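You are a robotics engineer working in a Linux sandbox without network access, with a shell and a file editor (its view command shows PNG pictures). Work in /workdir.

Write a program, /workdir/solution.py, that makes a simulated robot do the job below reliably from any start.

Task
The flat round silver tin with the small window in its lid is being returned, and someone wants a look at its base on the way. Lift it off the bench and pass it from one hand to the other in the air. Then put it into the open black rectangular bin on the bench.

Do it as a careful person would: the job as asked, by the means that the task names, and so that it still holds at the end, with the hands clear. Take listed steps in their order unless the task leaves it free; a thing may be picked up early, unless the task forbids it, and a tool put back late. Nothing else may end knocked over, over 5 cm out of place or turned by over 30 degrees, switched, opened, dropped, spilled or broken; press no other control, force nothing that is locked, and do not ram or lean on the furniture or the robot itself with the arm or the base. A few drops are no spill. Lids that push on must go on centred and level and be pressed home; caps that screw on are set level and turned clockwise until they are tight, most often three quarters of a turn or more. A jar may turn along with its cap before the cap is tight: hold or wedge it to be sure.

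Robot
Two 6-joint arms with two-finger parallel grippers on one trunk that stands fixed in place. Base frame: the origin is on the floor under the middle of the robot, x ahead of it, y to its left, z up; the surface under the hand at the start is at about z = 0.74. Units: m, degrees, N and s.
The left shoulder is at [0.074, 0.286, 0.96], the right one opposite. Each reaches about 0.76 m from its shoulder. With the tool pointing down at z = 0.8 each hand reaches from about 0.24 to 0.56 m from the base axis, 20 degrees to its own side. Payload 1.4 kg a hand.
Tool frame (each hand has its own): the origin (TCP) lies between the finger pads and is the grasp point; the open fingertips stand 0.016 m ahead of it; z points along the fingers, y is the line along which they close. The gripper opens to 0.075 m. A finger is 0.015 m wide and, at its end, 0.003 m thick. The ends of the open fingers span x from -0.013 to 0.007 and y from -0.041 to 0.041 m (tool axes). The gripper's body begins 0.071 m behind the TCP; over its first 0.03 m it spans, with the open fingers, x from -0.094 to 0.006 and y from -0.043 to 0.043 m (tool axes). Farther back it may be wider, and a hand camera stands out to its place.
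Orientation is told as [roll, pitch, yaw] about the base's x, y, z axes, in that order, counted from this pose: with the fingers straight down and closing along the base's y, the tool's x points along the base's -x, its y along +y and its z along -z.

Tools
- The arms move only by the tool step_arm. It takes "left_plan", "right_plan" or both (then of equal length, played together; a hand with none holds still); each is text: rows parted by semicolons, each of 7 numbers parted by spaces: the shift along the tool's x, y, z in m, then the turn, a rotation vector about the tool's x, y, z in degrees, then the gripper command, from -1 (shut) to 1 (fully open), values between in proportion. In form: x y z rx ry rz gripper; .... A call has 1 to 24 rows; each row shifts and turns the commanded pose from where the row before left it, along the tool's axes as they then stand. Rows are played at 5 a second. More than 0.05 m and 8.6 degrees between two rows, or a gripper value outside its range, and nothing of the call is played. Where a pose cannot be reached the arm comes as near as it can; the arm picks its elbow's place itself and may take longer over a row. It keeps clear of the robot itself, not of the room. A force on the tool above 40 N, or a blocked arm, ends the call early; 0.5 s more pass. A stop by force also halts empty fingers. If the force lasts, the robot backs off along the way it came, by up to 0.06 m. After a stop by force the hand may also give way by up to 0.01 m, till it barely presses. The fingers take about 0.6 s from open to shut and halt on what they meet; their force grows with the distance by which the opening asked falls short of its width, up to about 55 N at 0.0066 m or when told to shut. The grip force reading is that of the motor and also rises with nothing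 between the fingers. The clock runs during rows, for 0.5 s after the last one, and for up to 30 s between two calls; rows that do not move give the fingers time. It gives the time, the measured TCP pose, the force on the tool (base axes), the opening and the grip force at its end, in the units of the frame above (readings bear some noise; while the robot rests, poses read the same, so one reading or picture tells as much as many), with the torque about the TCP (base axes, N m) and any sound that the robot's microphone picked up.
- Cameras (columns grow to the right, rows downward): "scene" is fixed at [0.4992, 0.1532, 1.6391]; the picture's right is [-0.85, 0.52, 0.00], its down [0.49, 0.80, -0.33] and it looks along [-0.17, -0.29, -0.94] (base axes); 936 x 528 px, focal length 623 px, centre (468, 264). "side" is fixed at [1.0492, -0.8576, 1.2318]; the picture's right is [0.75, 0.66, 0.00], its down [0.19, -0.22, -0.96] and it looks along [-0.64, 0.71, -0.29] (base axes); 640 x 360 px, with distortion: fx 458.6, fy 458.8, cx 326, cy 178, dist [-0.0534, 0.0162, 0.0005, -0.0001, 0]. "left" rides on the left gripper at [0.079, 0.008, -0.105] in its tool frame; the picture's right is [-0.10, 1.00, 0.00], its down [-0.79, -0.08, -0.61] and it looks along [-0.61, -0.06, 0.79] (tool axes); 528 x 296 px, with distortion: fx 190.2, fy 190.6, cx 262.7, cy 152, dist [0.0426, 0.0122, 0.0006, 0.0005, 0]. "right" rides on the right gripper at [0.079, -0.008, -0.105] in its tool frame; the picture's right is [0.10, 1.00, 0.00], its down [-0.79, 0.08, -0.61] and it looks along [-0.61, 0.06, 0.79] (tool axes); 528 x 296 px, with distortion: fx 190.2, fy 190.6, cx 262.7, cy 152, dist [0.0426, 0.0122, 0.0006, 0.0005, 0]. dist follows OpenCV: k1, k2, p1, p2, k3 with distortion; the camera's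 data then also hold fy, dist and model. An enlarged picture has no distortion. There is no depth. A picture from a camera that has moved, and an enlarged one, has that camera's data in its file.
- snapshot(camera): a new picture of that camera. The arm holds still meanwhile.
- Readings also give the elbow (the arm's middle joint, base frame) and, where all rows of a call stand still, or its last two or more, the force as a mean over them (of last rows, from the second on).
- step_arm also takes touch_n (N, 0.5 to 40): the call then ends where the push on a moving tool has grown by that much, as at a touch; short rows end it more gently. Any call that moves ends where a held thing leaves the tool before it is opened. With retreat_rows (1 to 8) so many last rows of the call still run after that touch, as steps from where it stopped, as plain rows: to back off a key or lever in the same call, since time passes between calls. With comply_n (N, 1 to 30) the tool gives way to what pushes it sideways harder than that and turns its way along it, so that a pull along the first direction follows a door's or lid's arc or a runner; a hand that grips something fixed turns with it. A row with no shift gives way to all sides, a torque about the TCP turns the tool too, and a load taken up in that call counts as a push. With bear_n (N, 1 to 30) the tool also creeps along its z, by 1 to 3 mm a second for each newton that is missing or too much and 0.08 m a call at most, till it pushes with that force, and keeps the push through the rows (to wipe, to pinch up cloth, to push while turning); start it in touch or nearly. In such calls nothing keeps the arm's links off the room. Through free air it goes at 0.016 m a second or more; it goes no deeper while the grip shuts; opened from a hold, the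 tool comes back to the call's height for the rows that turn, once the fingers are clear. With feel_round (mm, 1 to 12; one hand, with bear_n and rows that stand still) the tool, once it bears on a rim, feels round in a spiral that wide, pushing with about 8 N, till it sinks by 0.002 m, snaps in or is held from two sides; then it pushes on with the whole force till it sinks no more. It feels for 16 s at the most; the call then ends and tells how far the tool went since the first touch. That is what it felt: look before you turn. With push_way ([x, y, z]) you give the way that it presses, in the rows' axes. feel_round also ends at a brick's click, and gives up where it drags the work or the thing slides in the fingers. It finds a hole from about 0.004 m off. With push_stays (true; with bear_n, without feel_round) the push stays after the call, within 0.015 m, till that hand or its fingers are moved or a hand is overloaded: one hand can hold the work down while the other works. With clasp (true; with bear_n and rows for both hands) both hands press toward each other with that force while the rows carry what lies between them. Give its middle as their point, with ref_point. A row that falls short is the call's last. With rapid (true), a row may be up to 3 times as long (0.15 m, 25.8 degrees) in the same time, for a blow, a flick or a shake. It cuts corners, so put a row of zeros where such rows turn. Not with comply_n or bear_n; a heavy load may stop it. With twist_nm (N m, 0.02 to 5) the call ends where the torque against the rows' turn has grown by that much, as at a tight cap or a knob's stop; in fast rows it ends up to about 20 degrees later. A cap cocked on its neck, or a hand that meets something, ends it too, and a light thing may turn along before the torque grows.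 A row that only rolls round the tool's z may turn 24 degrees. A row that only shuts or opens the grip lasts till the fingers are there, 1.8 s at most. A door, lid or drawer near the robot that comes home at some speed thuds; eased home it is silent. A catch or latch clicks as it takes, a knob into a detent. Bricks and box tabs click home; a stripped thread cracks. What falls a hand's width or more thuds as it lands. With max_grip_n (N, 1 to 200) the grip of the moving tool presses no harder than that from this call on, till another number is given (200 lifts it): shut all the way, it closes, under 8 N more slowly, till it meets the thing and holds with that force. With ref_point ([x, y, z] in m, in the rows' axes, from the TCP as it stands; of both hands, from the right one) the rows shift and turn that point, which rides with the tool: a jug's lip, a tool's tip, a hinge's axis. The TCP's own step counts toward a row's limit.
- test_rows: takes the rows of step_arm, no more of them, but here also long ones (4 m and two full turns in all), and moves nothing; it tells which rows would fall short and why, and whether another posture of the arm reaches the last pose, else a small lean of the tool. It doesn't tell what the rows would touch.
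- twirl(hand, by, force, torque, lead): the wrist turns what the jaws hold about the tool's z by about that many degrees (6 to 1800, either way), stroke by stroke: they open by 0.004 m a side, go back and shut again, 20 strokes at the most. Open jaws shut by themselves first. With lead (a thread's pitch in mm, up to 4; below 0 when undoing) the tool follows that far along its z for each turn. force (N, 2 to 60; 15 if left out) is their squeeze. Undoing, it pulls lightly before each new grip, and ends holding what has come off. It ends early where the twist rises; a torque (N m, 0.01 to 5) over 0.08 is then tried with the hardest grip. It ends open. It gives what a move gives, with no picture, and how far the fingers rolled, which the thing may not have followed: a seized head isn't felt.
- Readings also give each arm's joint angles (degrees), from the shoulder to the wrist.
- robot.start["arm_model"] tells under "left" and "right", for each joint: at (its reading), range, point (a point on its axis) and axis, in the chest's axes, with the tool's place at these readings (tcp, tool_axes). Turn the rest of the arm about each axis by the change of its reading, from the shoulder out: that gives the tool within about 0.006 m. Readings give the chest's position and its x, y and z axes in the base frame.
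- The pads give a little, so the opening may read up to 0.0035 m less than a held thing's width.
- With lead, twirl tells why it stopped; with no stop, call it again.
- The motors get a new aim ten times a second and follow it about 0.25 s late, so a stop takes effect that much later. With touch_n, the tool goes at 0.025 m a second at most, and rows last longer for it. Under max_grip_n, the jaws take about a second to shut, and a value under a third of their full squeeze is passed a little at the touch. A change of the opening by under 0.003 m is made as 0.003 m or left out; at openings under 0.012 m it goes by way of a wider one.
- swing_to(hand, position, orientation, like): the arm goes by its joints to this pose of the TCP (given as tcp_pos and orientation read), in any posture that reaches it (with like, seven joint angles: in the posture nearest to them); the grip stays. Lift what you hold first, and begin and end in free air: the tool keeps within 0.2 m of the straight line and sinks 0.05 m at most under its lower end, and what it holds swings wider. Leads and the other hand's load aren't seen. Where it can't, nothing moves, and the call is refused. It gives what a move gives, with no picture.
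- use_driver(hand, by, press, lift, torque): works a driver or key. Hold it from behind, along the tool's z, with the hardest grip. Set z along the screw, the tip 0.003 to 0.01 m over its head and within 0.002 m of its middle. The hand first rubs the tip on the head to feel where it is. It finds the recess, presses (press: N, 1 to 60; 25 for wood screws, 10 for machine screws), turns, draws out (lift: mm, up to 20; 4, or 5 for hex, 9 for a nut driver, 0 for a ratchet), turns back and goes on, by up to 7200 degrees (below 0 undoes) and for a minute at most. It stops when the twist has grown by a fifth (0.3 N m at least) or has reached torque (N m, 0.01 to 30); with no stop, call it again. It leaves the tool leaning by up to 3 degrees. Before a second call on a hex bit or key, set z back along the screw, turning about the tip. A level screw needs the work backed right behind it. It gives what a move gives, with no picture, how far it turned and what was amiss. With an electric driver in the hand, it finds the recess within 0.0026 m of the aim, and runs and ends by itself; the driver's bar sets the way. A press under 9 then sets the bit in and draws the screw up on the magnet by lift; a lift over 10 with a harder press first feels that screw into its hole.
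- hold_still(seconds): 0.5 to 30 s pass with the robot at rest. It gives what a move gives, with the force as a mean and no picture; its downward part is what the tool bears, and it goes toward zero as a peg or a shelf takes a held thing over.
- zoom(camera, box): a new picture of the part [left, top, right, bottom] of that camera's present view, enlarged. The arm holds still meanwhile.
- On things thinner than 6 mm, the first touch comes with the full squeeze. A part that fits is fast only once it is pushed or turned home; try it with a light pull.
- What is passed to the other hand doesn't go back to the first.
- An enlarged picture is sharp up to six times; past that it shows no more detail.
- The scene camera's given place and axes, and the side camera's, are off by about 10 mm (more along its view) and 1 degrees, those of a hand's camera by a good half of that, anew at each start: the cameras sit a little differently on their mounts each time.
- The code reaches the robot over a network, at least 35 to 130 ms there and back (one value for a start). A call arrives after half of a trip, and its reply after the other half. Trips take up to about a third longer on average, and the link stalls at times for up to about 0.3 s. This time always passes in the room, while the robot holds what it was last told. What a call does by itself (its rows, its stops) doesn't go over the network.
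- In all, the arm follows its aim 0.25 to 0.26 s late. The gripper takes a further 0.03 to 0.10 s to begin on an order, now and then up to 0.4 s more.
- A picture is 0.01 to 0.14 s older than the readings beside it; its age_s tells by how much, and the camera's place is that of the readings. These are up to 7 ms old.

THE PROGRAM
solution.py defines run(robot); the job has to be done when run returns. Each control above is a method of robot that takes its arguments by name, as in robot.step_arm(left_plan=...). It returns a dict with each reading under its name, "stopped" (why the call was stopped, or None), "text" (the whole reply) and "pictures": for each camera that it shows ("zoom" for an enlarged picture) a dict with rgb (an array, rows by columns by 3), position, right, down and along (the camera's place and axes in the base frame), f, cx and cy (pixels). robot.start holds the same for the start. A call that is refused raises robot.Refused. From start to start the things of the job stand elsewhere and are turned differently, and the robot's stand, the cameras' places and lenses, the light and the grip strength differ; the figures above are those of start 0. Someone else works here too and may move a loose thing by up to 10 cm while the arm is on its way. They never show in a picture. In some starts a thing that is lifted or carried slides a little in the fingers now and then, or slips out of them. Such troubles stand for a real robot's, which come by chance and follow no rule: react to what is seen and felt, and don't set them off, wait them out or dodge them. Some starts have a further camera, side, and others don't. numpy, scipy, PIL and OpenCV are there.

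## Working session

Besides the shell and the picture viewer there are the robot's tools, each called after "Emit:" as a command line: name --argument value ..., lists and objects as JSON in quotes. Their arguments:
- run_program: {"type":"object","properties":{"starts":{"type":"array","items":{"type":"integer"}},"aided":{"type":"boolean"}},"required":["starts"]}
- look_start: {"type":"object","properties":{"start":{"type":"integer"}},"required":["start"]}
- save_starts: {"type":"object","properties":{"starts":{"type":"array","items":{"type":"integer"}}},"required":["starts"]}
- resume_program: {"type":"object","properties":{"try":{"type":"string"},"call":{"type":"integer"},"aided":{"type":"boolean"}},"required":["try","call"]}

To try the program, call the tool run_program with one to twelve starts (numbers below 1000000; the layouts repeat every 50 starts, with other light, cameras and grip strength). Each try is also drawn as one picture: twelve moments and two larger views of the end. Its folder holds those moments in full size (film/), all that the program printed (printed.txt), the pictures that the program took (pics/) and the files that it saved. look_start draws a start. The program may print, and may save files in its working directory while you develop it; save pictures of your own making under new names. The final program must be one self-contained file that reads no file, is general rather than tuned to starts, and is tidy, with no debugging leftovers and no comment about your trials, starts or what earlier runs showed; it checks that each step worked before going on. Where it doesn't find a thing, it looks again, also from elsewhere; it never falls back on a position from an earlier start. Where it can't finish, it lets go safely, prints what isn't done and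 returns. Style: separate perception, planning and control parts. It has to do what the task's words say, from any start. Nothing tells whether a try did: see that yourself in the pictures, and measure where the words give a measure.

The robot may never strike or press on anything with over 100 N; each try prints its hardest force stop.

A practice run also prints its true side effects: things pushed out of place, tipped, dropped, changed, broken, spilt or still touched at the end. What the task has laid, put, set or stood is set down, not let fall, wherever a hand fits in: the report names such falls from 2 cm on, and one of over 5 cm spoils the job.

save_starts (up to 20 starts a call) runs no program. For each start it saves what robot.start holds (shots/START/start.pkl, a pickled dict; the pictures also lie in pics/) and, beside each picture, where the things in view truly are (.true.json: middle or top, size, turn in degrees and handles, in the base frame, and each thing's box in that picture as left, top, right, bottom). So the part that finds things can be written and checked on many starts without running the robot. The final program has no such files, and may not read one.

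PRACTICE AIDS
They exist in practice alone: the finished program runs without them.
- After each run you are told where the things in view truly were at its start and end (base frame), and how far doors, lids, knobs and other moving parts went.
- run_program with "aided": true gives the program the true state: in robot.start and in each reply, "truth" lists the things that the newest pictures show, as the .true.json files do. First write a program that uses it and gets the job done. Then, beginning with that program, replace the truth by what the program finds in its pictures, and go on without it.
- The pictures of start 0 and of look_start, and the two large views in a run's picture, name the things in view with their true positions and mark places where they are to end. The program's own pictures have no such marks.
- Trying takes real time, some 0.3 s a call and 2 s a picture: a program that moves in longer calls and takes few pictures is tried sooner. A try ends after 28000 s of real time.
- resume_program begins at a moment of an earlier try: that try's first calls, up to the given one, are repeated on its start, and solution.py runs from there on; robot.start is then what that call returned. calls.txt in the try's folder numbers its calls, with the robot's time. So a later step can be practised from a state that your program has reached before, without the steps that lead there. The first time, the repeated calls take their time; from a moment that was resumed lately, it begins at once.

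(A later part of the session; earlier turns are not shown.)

```bash
cd /workdir && for s in 47 9 25; do echo "== $s"; sed -n '/placing/,$p' runs/015_start$s/dev.txt | grep -v "## held\|seen bin\|## survey" | sed 's/{.camera.: //; s/z\[[^]]*\] yaw/y/3g; s/ w [0-9./]*//; s/held=.*//; s/  */ /g' | cut -c1-150 > /tmp/$s.txt; done; sed -n '1,8p;38,72p' /tmp/47.txt; echo ==9; sed -n '1,26p' /tmp/9.txt; echo ==25; sed -n '1,28p' /tmp/25.txt
```

```text
== 47
== 9
== 25
## placing room=0.0092 tool=([350.3 155.9 783.2] z[ 35.8 25.5 -36.8] yaw 125) 
 45 t 60.2 step r rows 8 at [288.6 113.3 926.4] F [2.3, 2.5, 0.7] q [ 63 12 122 2 110 109] 
 46 snapshot 'right'} tin [0.314, 0.101, 0.889] yaw 166.0 tilt 47 bin [0.411, 0.136, 0.775] yaw -60.0 tilt 0
## follow bin hand=([288.4 112.5 926.3] z[ 31.3 21. -43.1] yaw 126) skew [ 6.3 -0.7 -0.9] seen=([397.3 155. 750.6] z[-0. 0. 57.3] yaw 119) bin=([397.3
## placing room=0.0020 tool=([422.9 198.2 792.6] z[ 39.2 25.9 -32.9] yaw 123) 
 47 t 64.1 step r rows 3 at [354.5 153.6 948.3] F [-3.7, -4.0, 0.0] q [ 59 21 116 -17 111 104] 
 48 t 65.1 step r rows 2 at [377.3 166.7 898.7] F [-2.2, -3.0, 1.1] q [ 58 32 113 -24 110 103] 
 49 snapshot 'right'} tin [0.403, 0.162, 0.861] yaw 170.0 tilt 34 bin [0.411, 0.136, 0.775] yaw -60.0 tilt 0
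## placing room=0.0093 tool=([500. 119.5 801.6] z[ 26.1 11.8 -49.6] yaw 114) 
 70 t105.8 step r rows 12 at [454.2 99.7 967.5] F [-6.7, -6.5, -3.3] q [ 43 31 80 33 96 107] 
 71 snapshot 'right'} tin [0.471, 0.099, 0.922] yaw 155.0 tilt 59 bin [0.435, 0.099, 0.775] yaw -69.0 tilt 0
## follow bin hand=([453.1 99.9 967.3] z[ 25.6 12.7 -49.7] yaw 115) skew [ 6.5 -4. -1.4] seen=([421.7 95. 736.6] z[-0. 0. 57.3] yaw 109) bin=([421.7 9
## placing room=0.0072 tool=([458.8 121.9 797.9] z[ 25.4 13.2 -49.6] yaw 118) 
 72 t108.5 step r rows 1 at [423.6 102.7 951.6] F [4.8, 6.4, 0.8] q [ 46 28 87 30 97 107] 
 73 t109.5 step r rows 2 at [431.7 109.7 933.7] F [0.2, 1.0, 1.8] q [ 46 30 89 23 97 106] 
 74 t110.3 step r rows 1 at [430. 107.2 910.3] F [0.1, 2.2, 0.9] q [ 46 31 93 19 97 106] 
 75 snapshot 'right'} tin [0.45, 0.106, 0.86] yaw 152.0 tilt 58 bin [0.435, 0.099, 0.775] yaw -69.0 tilt 0
## follow bin hand=([429.8 106.5 910.1] z[ 23.2 13.9 -50.5] yaw 117) skew [ 8.8 -2.4 -0.2] seen=([420.6 107.4 757. ] z[-0. 0. 57.3] yaw 111) bin=([421
 76 t112.0 step r rows 1 at [434.9 113.1 885.9] F [-3.7, -3.3, -0.5] q [ 46 35 91 18 97 106] 
 77 t112.7 step r rows 1 at [441.7 117.5 892.7] F [3.6, 2.1, -0.7] q [ 46 35 91 15 98 105] 
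 78 snapshot 'right'} tin [0.465, 0.114, 0.841] yaw 153.0 tilt 56 bin [0.435, 0.099, 0.775] yaw -69.0 tilt 0
 79 t117.4 step r rows 13 at [ 336.4 -329.4 977.5] F [1.0, 0.8, -1.0] q [-11 0 105 64 78 -11] 
 80 snapshot 'scene'} tin [0.336, -0.319, 0.934] yaw -168.0 tilt 81 bin [0.435, 0.099, 0.775] yaw -69.0 tilt 0
## SETBACK why=the bin was not where it had been seen
## placing room=0.0128 tool=([487.9 121.3 806.1] z[ 26.1 11.8 -49.6] yaw 114) 
 81 t122.5 step r rows 12 at [438.6 100.9 970.2] F [-5.6, -7.2, -2.1] q [ 45 28 83 32 100 106] 
 82 snapshot 'right'} tin [0.465, 0.102, 0.913] yaw 151.0 tilt 56 bin [0.435, 0.099, 0.775] yaw -69.0 tilt 0
## follow bin hand=([438.1 100.7 970.3] z[ 27.8 10.9 -48.9] yaw 115) skew [ 6.5 -4. -1.3] seen=([423.3 95.3 736.2] z[-0. 0. 57.3] yaw 109) bin=([423.3
## placing room=0.0136 tool=([448.9 111. 809.2] z[ 25.4 13.2 -49.6] yaw 117) 
 83 t125.6 step r rows 1 at [415.6 91.7 963.5] F [6.7, 7.4, 0.5] q [ 46 24 90 31 98 106] 
 84 t126.6 step r rows 2 at [421.7 98.8 942. ] F [-0.2, -0.7, 1.6] q [ 46 26 93 23 98 106] 
 85 t127.4 step r rows 1 at [420. 96.5 922.9] F [1.4, 0.9, 1.0] q [ 46 27 96 20 98 106] 
 86 snapshot 'right'} tin [0.446, 0.098, 0.865] yaw 153.0 tilt 57 bin [0.435, 0.099, 0.775] yaw -69.0 tilt 0
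## follow bin hand=([419.5 96. 922.9] z[ 22.4 14.5 -50.7] yaw 117) skew [ 9.6 -1.3 0.7] seen=([415.3 111.6 754.1] z[-0. 0. 57.3] yaw 110) bin=([420.1 
 87 t129.3 step r rows 1 at [425.4 107.3 905.1] F [-3.0, -4.9, 0.7] q [ 47 30 96 15 100 105] 
 88 snapshot 'right'} tin [0.454, 0.107, 0.848] yaw 154.0 tilt 55 bin [0.435, 0.099, 0.775] yaw -69.0 tilt 0
 89 t133.6 step r rows 12 at [ 335.3 -328.3 975.7] F [1.4, -0.4, 0.0] q [-11 -1 106 63 78 -12] 
 90 snapshot 'scene'} tin [0.334, -0.317, 0.928] yaw -165.0 tilt 79 bin [0.436, 0.096, 0.775] yaw -69.0 tilt 0
## SETBACK why=the bin was not where it had been seen
## placing room=0.0168 tool=([487.9 110.3 813.5] z[ 26.2 11.7 -49.6] yaw 114) 
 91 t138.2 step r rows 12 at [439.1 89.9 976.1] F [-0.9, -1.0, -1.0] q [ 45 26 85 32 102 105] 
 92 snapshot 'right'} tin [0.465, 0.093, 0.919] yaw 155.0 tilt 55 bin [0.436, 0.096, 0.775] yaw -69.0 tilt 0
## follow bin hand=([438.6 90.1 976.2] z[ 29. 9.3 -48.6] yaw 115) skew [ 6.8 -4.5 -1.5] seen=([425.2 88.5 730.5] z[-0. 0. 57.3] yaw 108) bin=([425.2 8
==9
## placing room=0.0024 tool=([465.6 192.7 797.7] z[ 25.1 13.9 -49.6] yaw 119) 
 44 t 60.8 step r rows 11 at [429.2 171.3 960.5] F [-7.3, -10.8, -4.1] q [ 51 50 44 58 101 109] 
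 45 snapshot 'right'} tin [0.446, 0.157, 0.932] yaw -79.0 tilt 64 bin [0.416, 0.194, 0.775] yaw 86.0 tilt 0
## follow bin hand=([429.2 171.6 961.3] z[ 24.7 10.6 -50.6] yaw 119) skew [ 2. -2.6 -1.5] seen=([428.7 198.9 736.1] z[-0. -0. 57.3] yaw 87) bin=([428.
## placing room=0.0064 tool=([367.1 224.3 789.5] z[ 3.2 28.5 -49.6] yaw 174) 
 46 t 65.2 step r rows 8 at [360.7 182.6 953.9] F [3.6, 6.2, 2.3] q [49 55 38 60 71 61] 
 47 t 66.2 step r rows 2 at [364.4 190.9 908. ] F [-5.0, -6.4, -1.2] q [49 57 45 52 71 61] 
 48 snapshot 'right'} tin [0.376, 0.186, 0.882] yaw -25.0 tilt 63 bin [0.416, 0.194, 0.775] yaw 86.0 tilt 0
## follow bin hand=([364.8 190.8 908.2] z[ 4.5 27. -50.4] yaw 173) skew [ 3.5 -3.4 -2. ] seen=([414.1 206.2 743.5] z[ 0. -0. 57.3] yaw 87) bin=([422.9
 49 t 68.4 step r rows 2 at [357.8 203.6 880.5] F [-5.9, -6.0, -0.5] q [50 59 48 47 71 62] 
 50 snapshot 'right'} tin [0.371, 0.199, 0.854] yaw -25.0 tilt 62 bin [0.416, 0.194, 0.775] yaw 86.0 tilt 0
## follow bin hand=([357.9 203.6 880.5] z[ -1.4 25.2 -51.4] yaw 173) skew [6.5 1.8 1.2] seen=([409.5 204. 744.4] z[ 0. -0. 57.3] yaw 87) bin=([417.6 2
 51 t 70.2 step r rows 2 at [354.1 202.6 862.3] F [6.1, 6.6, -1.7] q [51 54 61 34 73 62] 
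 52 t 71.1 step r rows 1 at [351.5 204.2 878. ] F [5.0, 4.0, -3.0] q [52 53 60 36 73 62] 
 53 t 71.9 step r rows 1 at [354. 204.6 883.8] F [4.7, 5.4, -2.0] q [51 53 58 37 73 62] 
 54 t 73.5 step r rows 5 at [355.9 219.8 838.1] F [-4.6, -7.3, -0.5] q [52 59 58 31 73 63] 
 55 t 74.6 step r rows 2 at [357. 223.4 830.8] F [-0.2, 0.2, 1.7] q [52 60 59 28 74 63] 
 56 t 76.6 step r rows 7 at [360.2 235.5 808.8] F [0.8, 0.0, 4.2] q [53 63 59 22 73 63] 
 57 t 78.0 step r rows 4 at [361.2 241.6 806.8] F [5.4, 4.5, 6.5] q [52 63 62 15 71 64] 
## SETBACK why=the right hand can't get to where it is needed
 58 t 79.3 step r rows 3 at [350.3 226. 826.5] F [-0.2, -1.8, -3.8] q [53 62 56 32 74 64] 
## placing room=0.0089 tool=([380.5 226.7 794.1] z[ 2.7 28.5 -49.6] yaw 175) 
 59 t 81.9 step r rows 4 at [374.1 186.3 965.5] F [-1.4, -0.8, -4.3] q [48 50 47 51 72 59] 
 60 snapshot 'right'} tin [0.387, 0.191, 0.93] yaw -27.0 tilt 57 bin [0.416, 0.203, 0.775] yaw 84.0 tilt 0
## follow bin hand=([374.4 186. 965.4] z[ 6.4 26.4 -50.5] yaw 174) skew [ 9. -0.8 -0.7] seen=([439.5 194.3 742.6] z[ 0. -0. 57.3] yaw 88) bin=([426.4 
## placing room=0.0087 tool=([388.3 218.9 802.5] z[ 3.1 28.5 -49.6] yaw 174) 
==25
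## placing room=0.0073 tool=([463.9 216.5 788. ] z[ 14.4 37.9 -40.5] yaw 159) 
 45 t 60.1 step r rows 5 at [438. 153.6 942.9] F [-7.5, -6.0, -1.3] q [41 44 68 28 70 69] 
 46 snapshot 'right'} tin [0.445, 0.156, 0.926] yaw -74.0 tilt 46 bin [0.545, 0.188, 0.775] yaw -174.0 tilt 0
## follow bin hand=([437.8 153.7 943.3] z[ 10.9 37.1 -42.3] yaw 160) skew [2.5 2.6 2.6] seen=([533.9 197.4 748.5] z[-0. -0. 57.3] yaw 8) bin=([533.9 1
## placing room=-0.0004 tool=([548.3 233.4 790.4] z[ 37.8 27.8 -32.9] yaw 126) 
 47 t 64.0 step r rows 5 at [486.5 186.2 932.6] F [3.6, 2.4, -0.7] q [ 48 44 78 3 103 94] 
 48 t 65.0 step r rows 2 at [499.6 199.3 896.8] F [-6.4, -7.0, 0.4] q [ 48 51 73 1 102 94] 
 49 snapshot 'right'} tin [0.514, 0.2, 0.877] yaw -115.0 tilt 36 bin [0.545, 0.188, 0.775] yaw -174.0 tilt 0
## follow bin hand=([499.4 199.4 897. ] z[ 37.6 25.7 -34.7] yaw 126) skew [3. 1.4 1. ] seen=([537.7 197.1 750.3] z[-0. -0. 57.3] yaw 7) bin=([535.4 19
 50 t 67.2 step r rows 2 at [516.8 212.8 872.9] F [-8.8, -9.2, 1.3] q [ 47 58 68 -4 101 95] 
 51 snapshot 'right'} tin [0.53, 0.216, 0.854] yaw -114.0 tilt 33 bin [0.545, 0.188, 0.775] yaw -174.0 tilt 0
## follow bin hand=([517.2 213.4 873.8] z[ 37.8 28.6 -32.3] yaw 126) skew [2.4 2.3 2.3] seen=([539.3 200. 750.9] z[-0. 0. 57.3] yaw 6) bin=([537. 198.
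 52 t 69.0 step r rows 1 at [520.6 212.1 876.2] F [0.5, 3.0, 1.8] q [ 47 58 68 -4 101 95] 
 53 t 69.8 step r rows 1 at [517.4 208.2 865.8] F [0.7, 2.4, 0.2] q [ 47 58 70 -6 101 95] 
 54 t 70.6 step r rows 1 at [517.5 208.2 866.1] F [-7.7, -7.2, -0.5] q [ 47 58 70 -5 101 95] 
 55 t 72.0 step r rows 4 at [542.9 228.5 830. ] F [-9.1, -8.6, 1.7] q [ 47 71 54 -3 100 95] 
 56 t 72.7 step r rows 1 at [542.7 228.5 824.2] F [-2.9, -2.2, 1.5] q [ 47 72 54 -5 100 95] 
 57 t 74.7 step r rows 7 at [553.8 236.4 793.5] F [-9.5, -9.3, 2.9] q [ 46 80 45 -5 100 95] 
 58 t 76.1 step r rows 4 at [552.5 237.7 795.2] F [6.8, 5.9, -0.2] q [ 46 80 42 -1 101 94] 
## down gap=[0.6 3.5 3.4] overreach=[ -2.5 -5.8 -13.2]
 59 t 76.9 step r rows 1 at [552.7 237.4 795.2] F [-8.4, -8.5, 2.8] q [ 47 81 40 2 101 94] 
 60 t 78.7 step r rows 1 at [553.4 237. 796. ] F [-0.1, 0.7, 0.6] q [ 46 81 40 2 101 94] 
 61 t 80.5 step r rows 6 at [533.6 215. 809.9] F [7.8, 6.2, -3.0] q [ 47 70 57 0 102 94] 
 62 t 82.3 step r rows 6 at [486.3 192.3 952.3] F [3.0, 2.7, -0.7] q [ 49 43 78 0 103 94] 
 63 snapshot 'right'} tin [0.55, 0.234, 0.756] yaw -127.0 tilt 0 bin [0.526, 0.179, 0.775] yaw -175.0 tilt 0
## check tin=([532.6 247.4 772.6] z[ 2.5 -1.8 57.2] yaw 0)
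 64 t 86.7 step r rows 15 at [ 329.9 -330.2 982.3] F [4.4, 0.1, 1.1] q [ -8 -6 110 60 86 -9] 
```

```bash
cd /workdir && cat > dv.sh <<'E'
#!/bin/bash
# dv.sh run from-pattern count
sed -n "/$2/,\$p" runs/$1/dev.txt | grep -v "seen bin\|## survey" | sed 's/{.camera.: //; s/ bin \[.*//; s/  */ /g; s/ was=.*tin=/ tin=/; s/ expected=.*//' | cut -c1-${4:-140} | head -$3
E
chmod +x dv.sh; ./dv.sh 015_start47 passing 36
```

```text
## passing tin=([459.7 50.9 939.9] z[-2.4 18.8 54.1] yaw -91)
 27 t 37.0 step r rows 9 at [ 416.3 -28.7 1084.5] F [-7.6, -2.3, -6.2] w 64.7/75.0 q [22 15 78 49 58 44] 
 28 snapshot 'right'} tin [0.454, 0.05, 0.945] yaw -141.0 tilt 19
## raised seen=([457.8 63.5 968.6] z[-9.6 15.1 54.4] yaw -90)
 29 t 39.2 step r rows 4 at [ 428.4 -29.9 1006.8] F [2.2, 1.2, 1.6] w 64.7/75.0 q [ 16 16 115 -11 37 57] 
 30 t 40.4 step r rows 3 at [433.4 2.2 982.9] F [-4.0, -2.3, 0.5] w 64.7/75.0 q [ 20 22 114 -18 40 61] 
 31 t 41.2 step r rows 1 at [440.6 6.4 990.3] F [-5.8, -2.1, 0.1] w 64.7/75.0 q [ 21 22 112 -17 40 61] 
 32 snapshot 'right'} tin [0.454, 0.05, 0.945] yaw -141.0 tilt 19
## raised seen=([443.1 53.1 964.2] z[-8.4 18.3 53.6] yaw -91)
 33 t 42.7 step r rows 2 at [433. 25.6 976.6] F [2.8, 0.4, 2.1] w 64.7/75.0 q [ 24 24 114 -24 42 59] 
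 34 snapshot 'right'} tin [0.454, 0.05, 0.945] yaw -141.0 tilt 19
## raised seen=([440.1 51.6 965.3] z[-7.7 17.9 53.9] yaw -91)
 35 t 44.2 step r rows 2 at [431.2 33.8 969.1] F [-1.3, -0.9, 1.4] w 64.7/75.0 q [ 25 25 114 -26 43 59] 
 36 snapshot 'right'} tin [0.454, 0.05, 0.945] yaw -141.0 tilt 19
## raised seen=([440.2 52.9 966. ] z[-8.1 15. 54.7] yaw -90)
 37 t 45.6 step r rows 2 at [434.8 38.6 969.1] F [-0.7, 0.5, 1.6] w 64.7/75.0 q [ 25 27 114 -32 42 63] 
 38 t 48.2 step r rows 1 {'max_grip_n': 35} at [433. 39.2 969.2] F [1.5, 0.2, 0.8] w 64.7/24.6 q [ 25 28 114 -33 42 64] 
 39 t 49.3 hold r rows 1 {'seconds': 0.5} at [433. 39.2 969.2] F [0.1, -0.3, 0.0] w 64.7/24.6 q [ 25 28 114 -33 42 64] 
 40 t 50.3 step l rows 1 at [460.5 56.1 941.8] F [-5.4, 0.3, -1.1] w 74.8/24.6 q [ 18 24 96 28 37 -57] 
 41 t 51.7 step l rows 4 at [460.4 125.5 952.6] F [-0.3, 0.4, -3.6] w 74.8/24.6 q [ 8 24 93 46 33 -72] 
 42 t 55.0 step l rows 14 at [334.6 329.9 983. ] F [-0.9, 0.4, -0.5] w 74.8/24.6 q [ -6 -3 106 62 89 -7] 
 43 t 56.1 hold r rows 1 {'seconds': 0.5} at [432.7 39.2 968.2] F [0.2, -0.5, 1.7] w 74.8/24.6 q [ 25 28 114 -33 42 64] 
 44 snapshot 'right'} tin [0.454, 0.05, 0.944] yaw -141.0 tilt 19
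## held held=([-3. 0. 19.4] z[ 0. 57.3 -0. ] yaw 180) tin=([440.9 56.4 964.6] z[-8.3 15. 54.7] yaw -90)
## placing room=0.0092 tool=([350.3 155.9 783.2] z[ 35.8 25.5 -36.8] yaw 125) held=([-3. 0. 19.4] z[ 0. 57.3 -0. ] yaw 180)
 45 t 60.2 step r rows 8 at [288.6 113.3 926.4] F [2.3, 2.5, 0.7] w 74.8/24.5 q [ 63 12 122 2 110 109] 
 46 snapshot 'right'} tin [0.314, 0.101, 0.889] yaw 166.0 tilt 47
## held held=([-1.4 -0. 15.4] z[ 0. 57.3 -0. ] yaw 180) tin=([298.5 117.9 915.9] z[31.1 23. 42.3] yaw -125)
## follow bin hand=([288.4 112.5 926.3] z[ 31.3 21. -43.1] yaw 126) skew [ 6.3 -0.7 -0.9] seen=([397.3 155. 750.6] z[-0. 0. 57.3] yaw 119) b
## placing room=0.0020 tool=([422.9 198.2 792.6] z[ 39.2 25.9 -32.9] yaw 123) held=([-1.4 -0. 15.4] z[ 0. 57.3 -0. ] yaw 180)
 47 t 64.1 step r rows 3 at [354.5 153.6 948.3] F [-3.7, -4.0, 0.0] w 74.8/24.5 q [ 59 21 116 -17 111 104] 
 48 t 65.1 step r rows 2 at [377.3 166.7 898.7] F [-2.2, -3.0, 1.1] w 74.8/24.5 q [ 58 32 113 -24 110 103] 
 49 snapshot 'right'} tin [0.403, 0.162, 0.861] yaw 170.0 tilt 34
## held held=([-1.1 0. 15.1] z[ 0. 57.3 -0. ] yaw 180) tin=([387.8 171.9 889.7] z[27.8 18. 46.8] yaw -129)
## follow bin hand=([376.9 166. 898.5] z[ 38.5 27.6 -32.2] yaw 123) skew [5.3 1. 1.9] seen=([394.8 146.4 742.9] z[-0. 0. 57.3] yaw 119) bin=
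 50 t 67.1 step r rows 2 at [386.9 174.8 870.8] F [-2.7, -4.2, 1.1] w 74.8/24.5 q [ 57 38 110 -26 111 100] 
```

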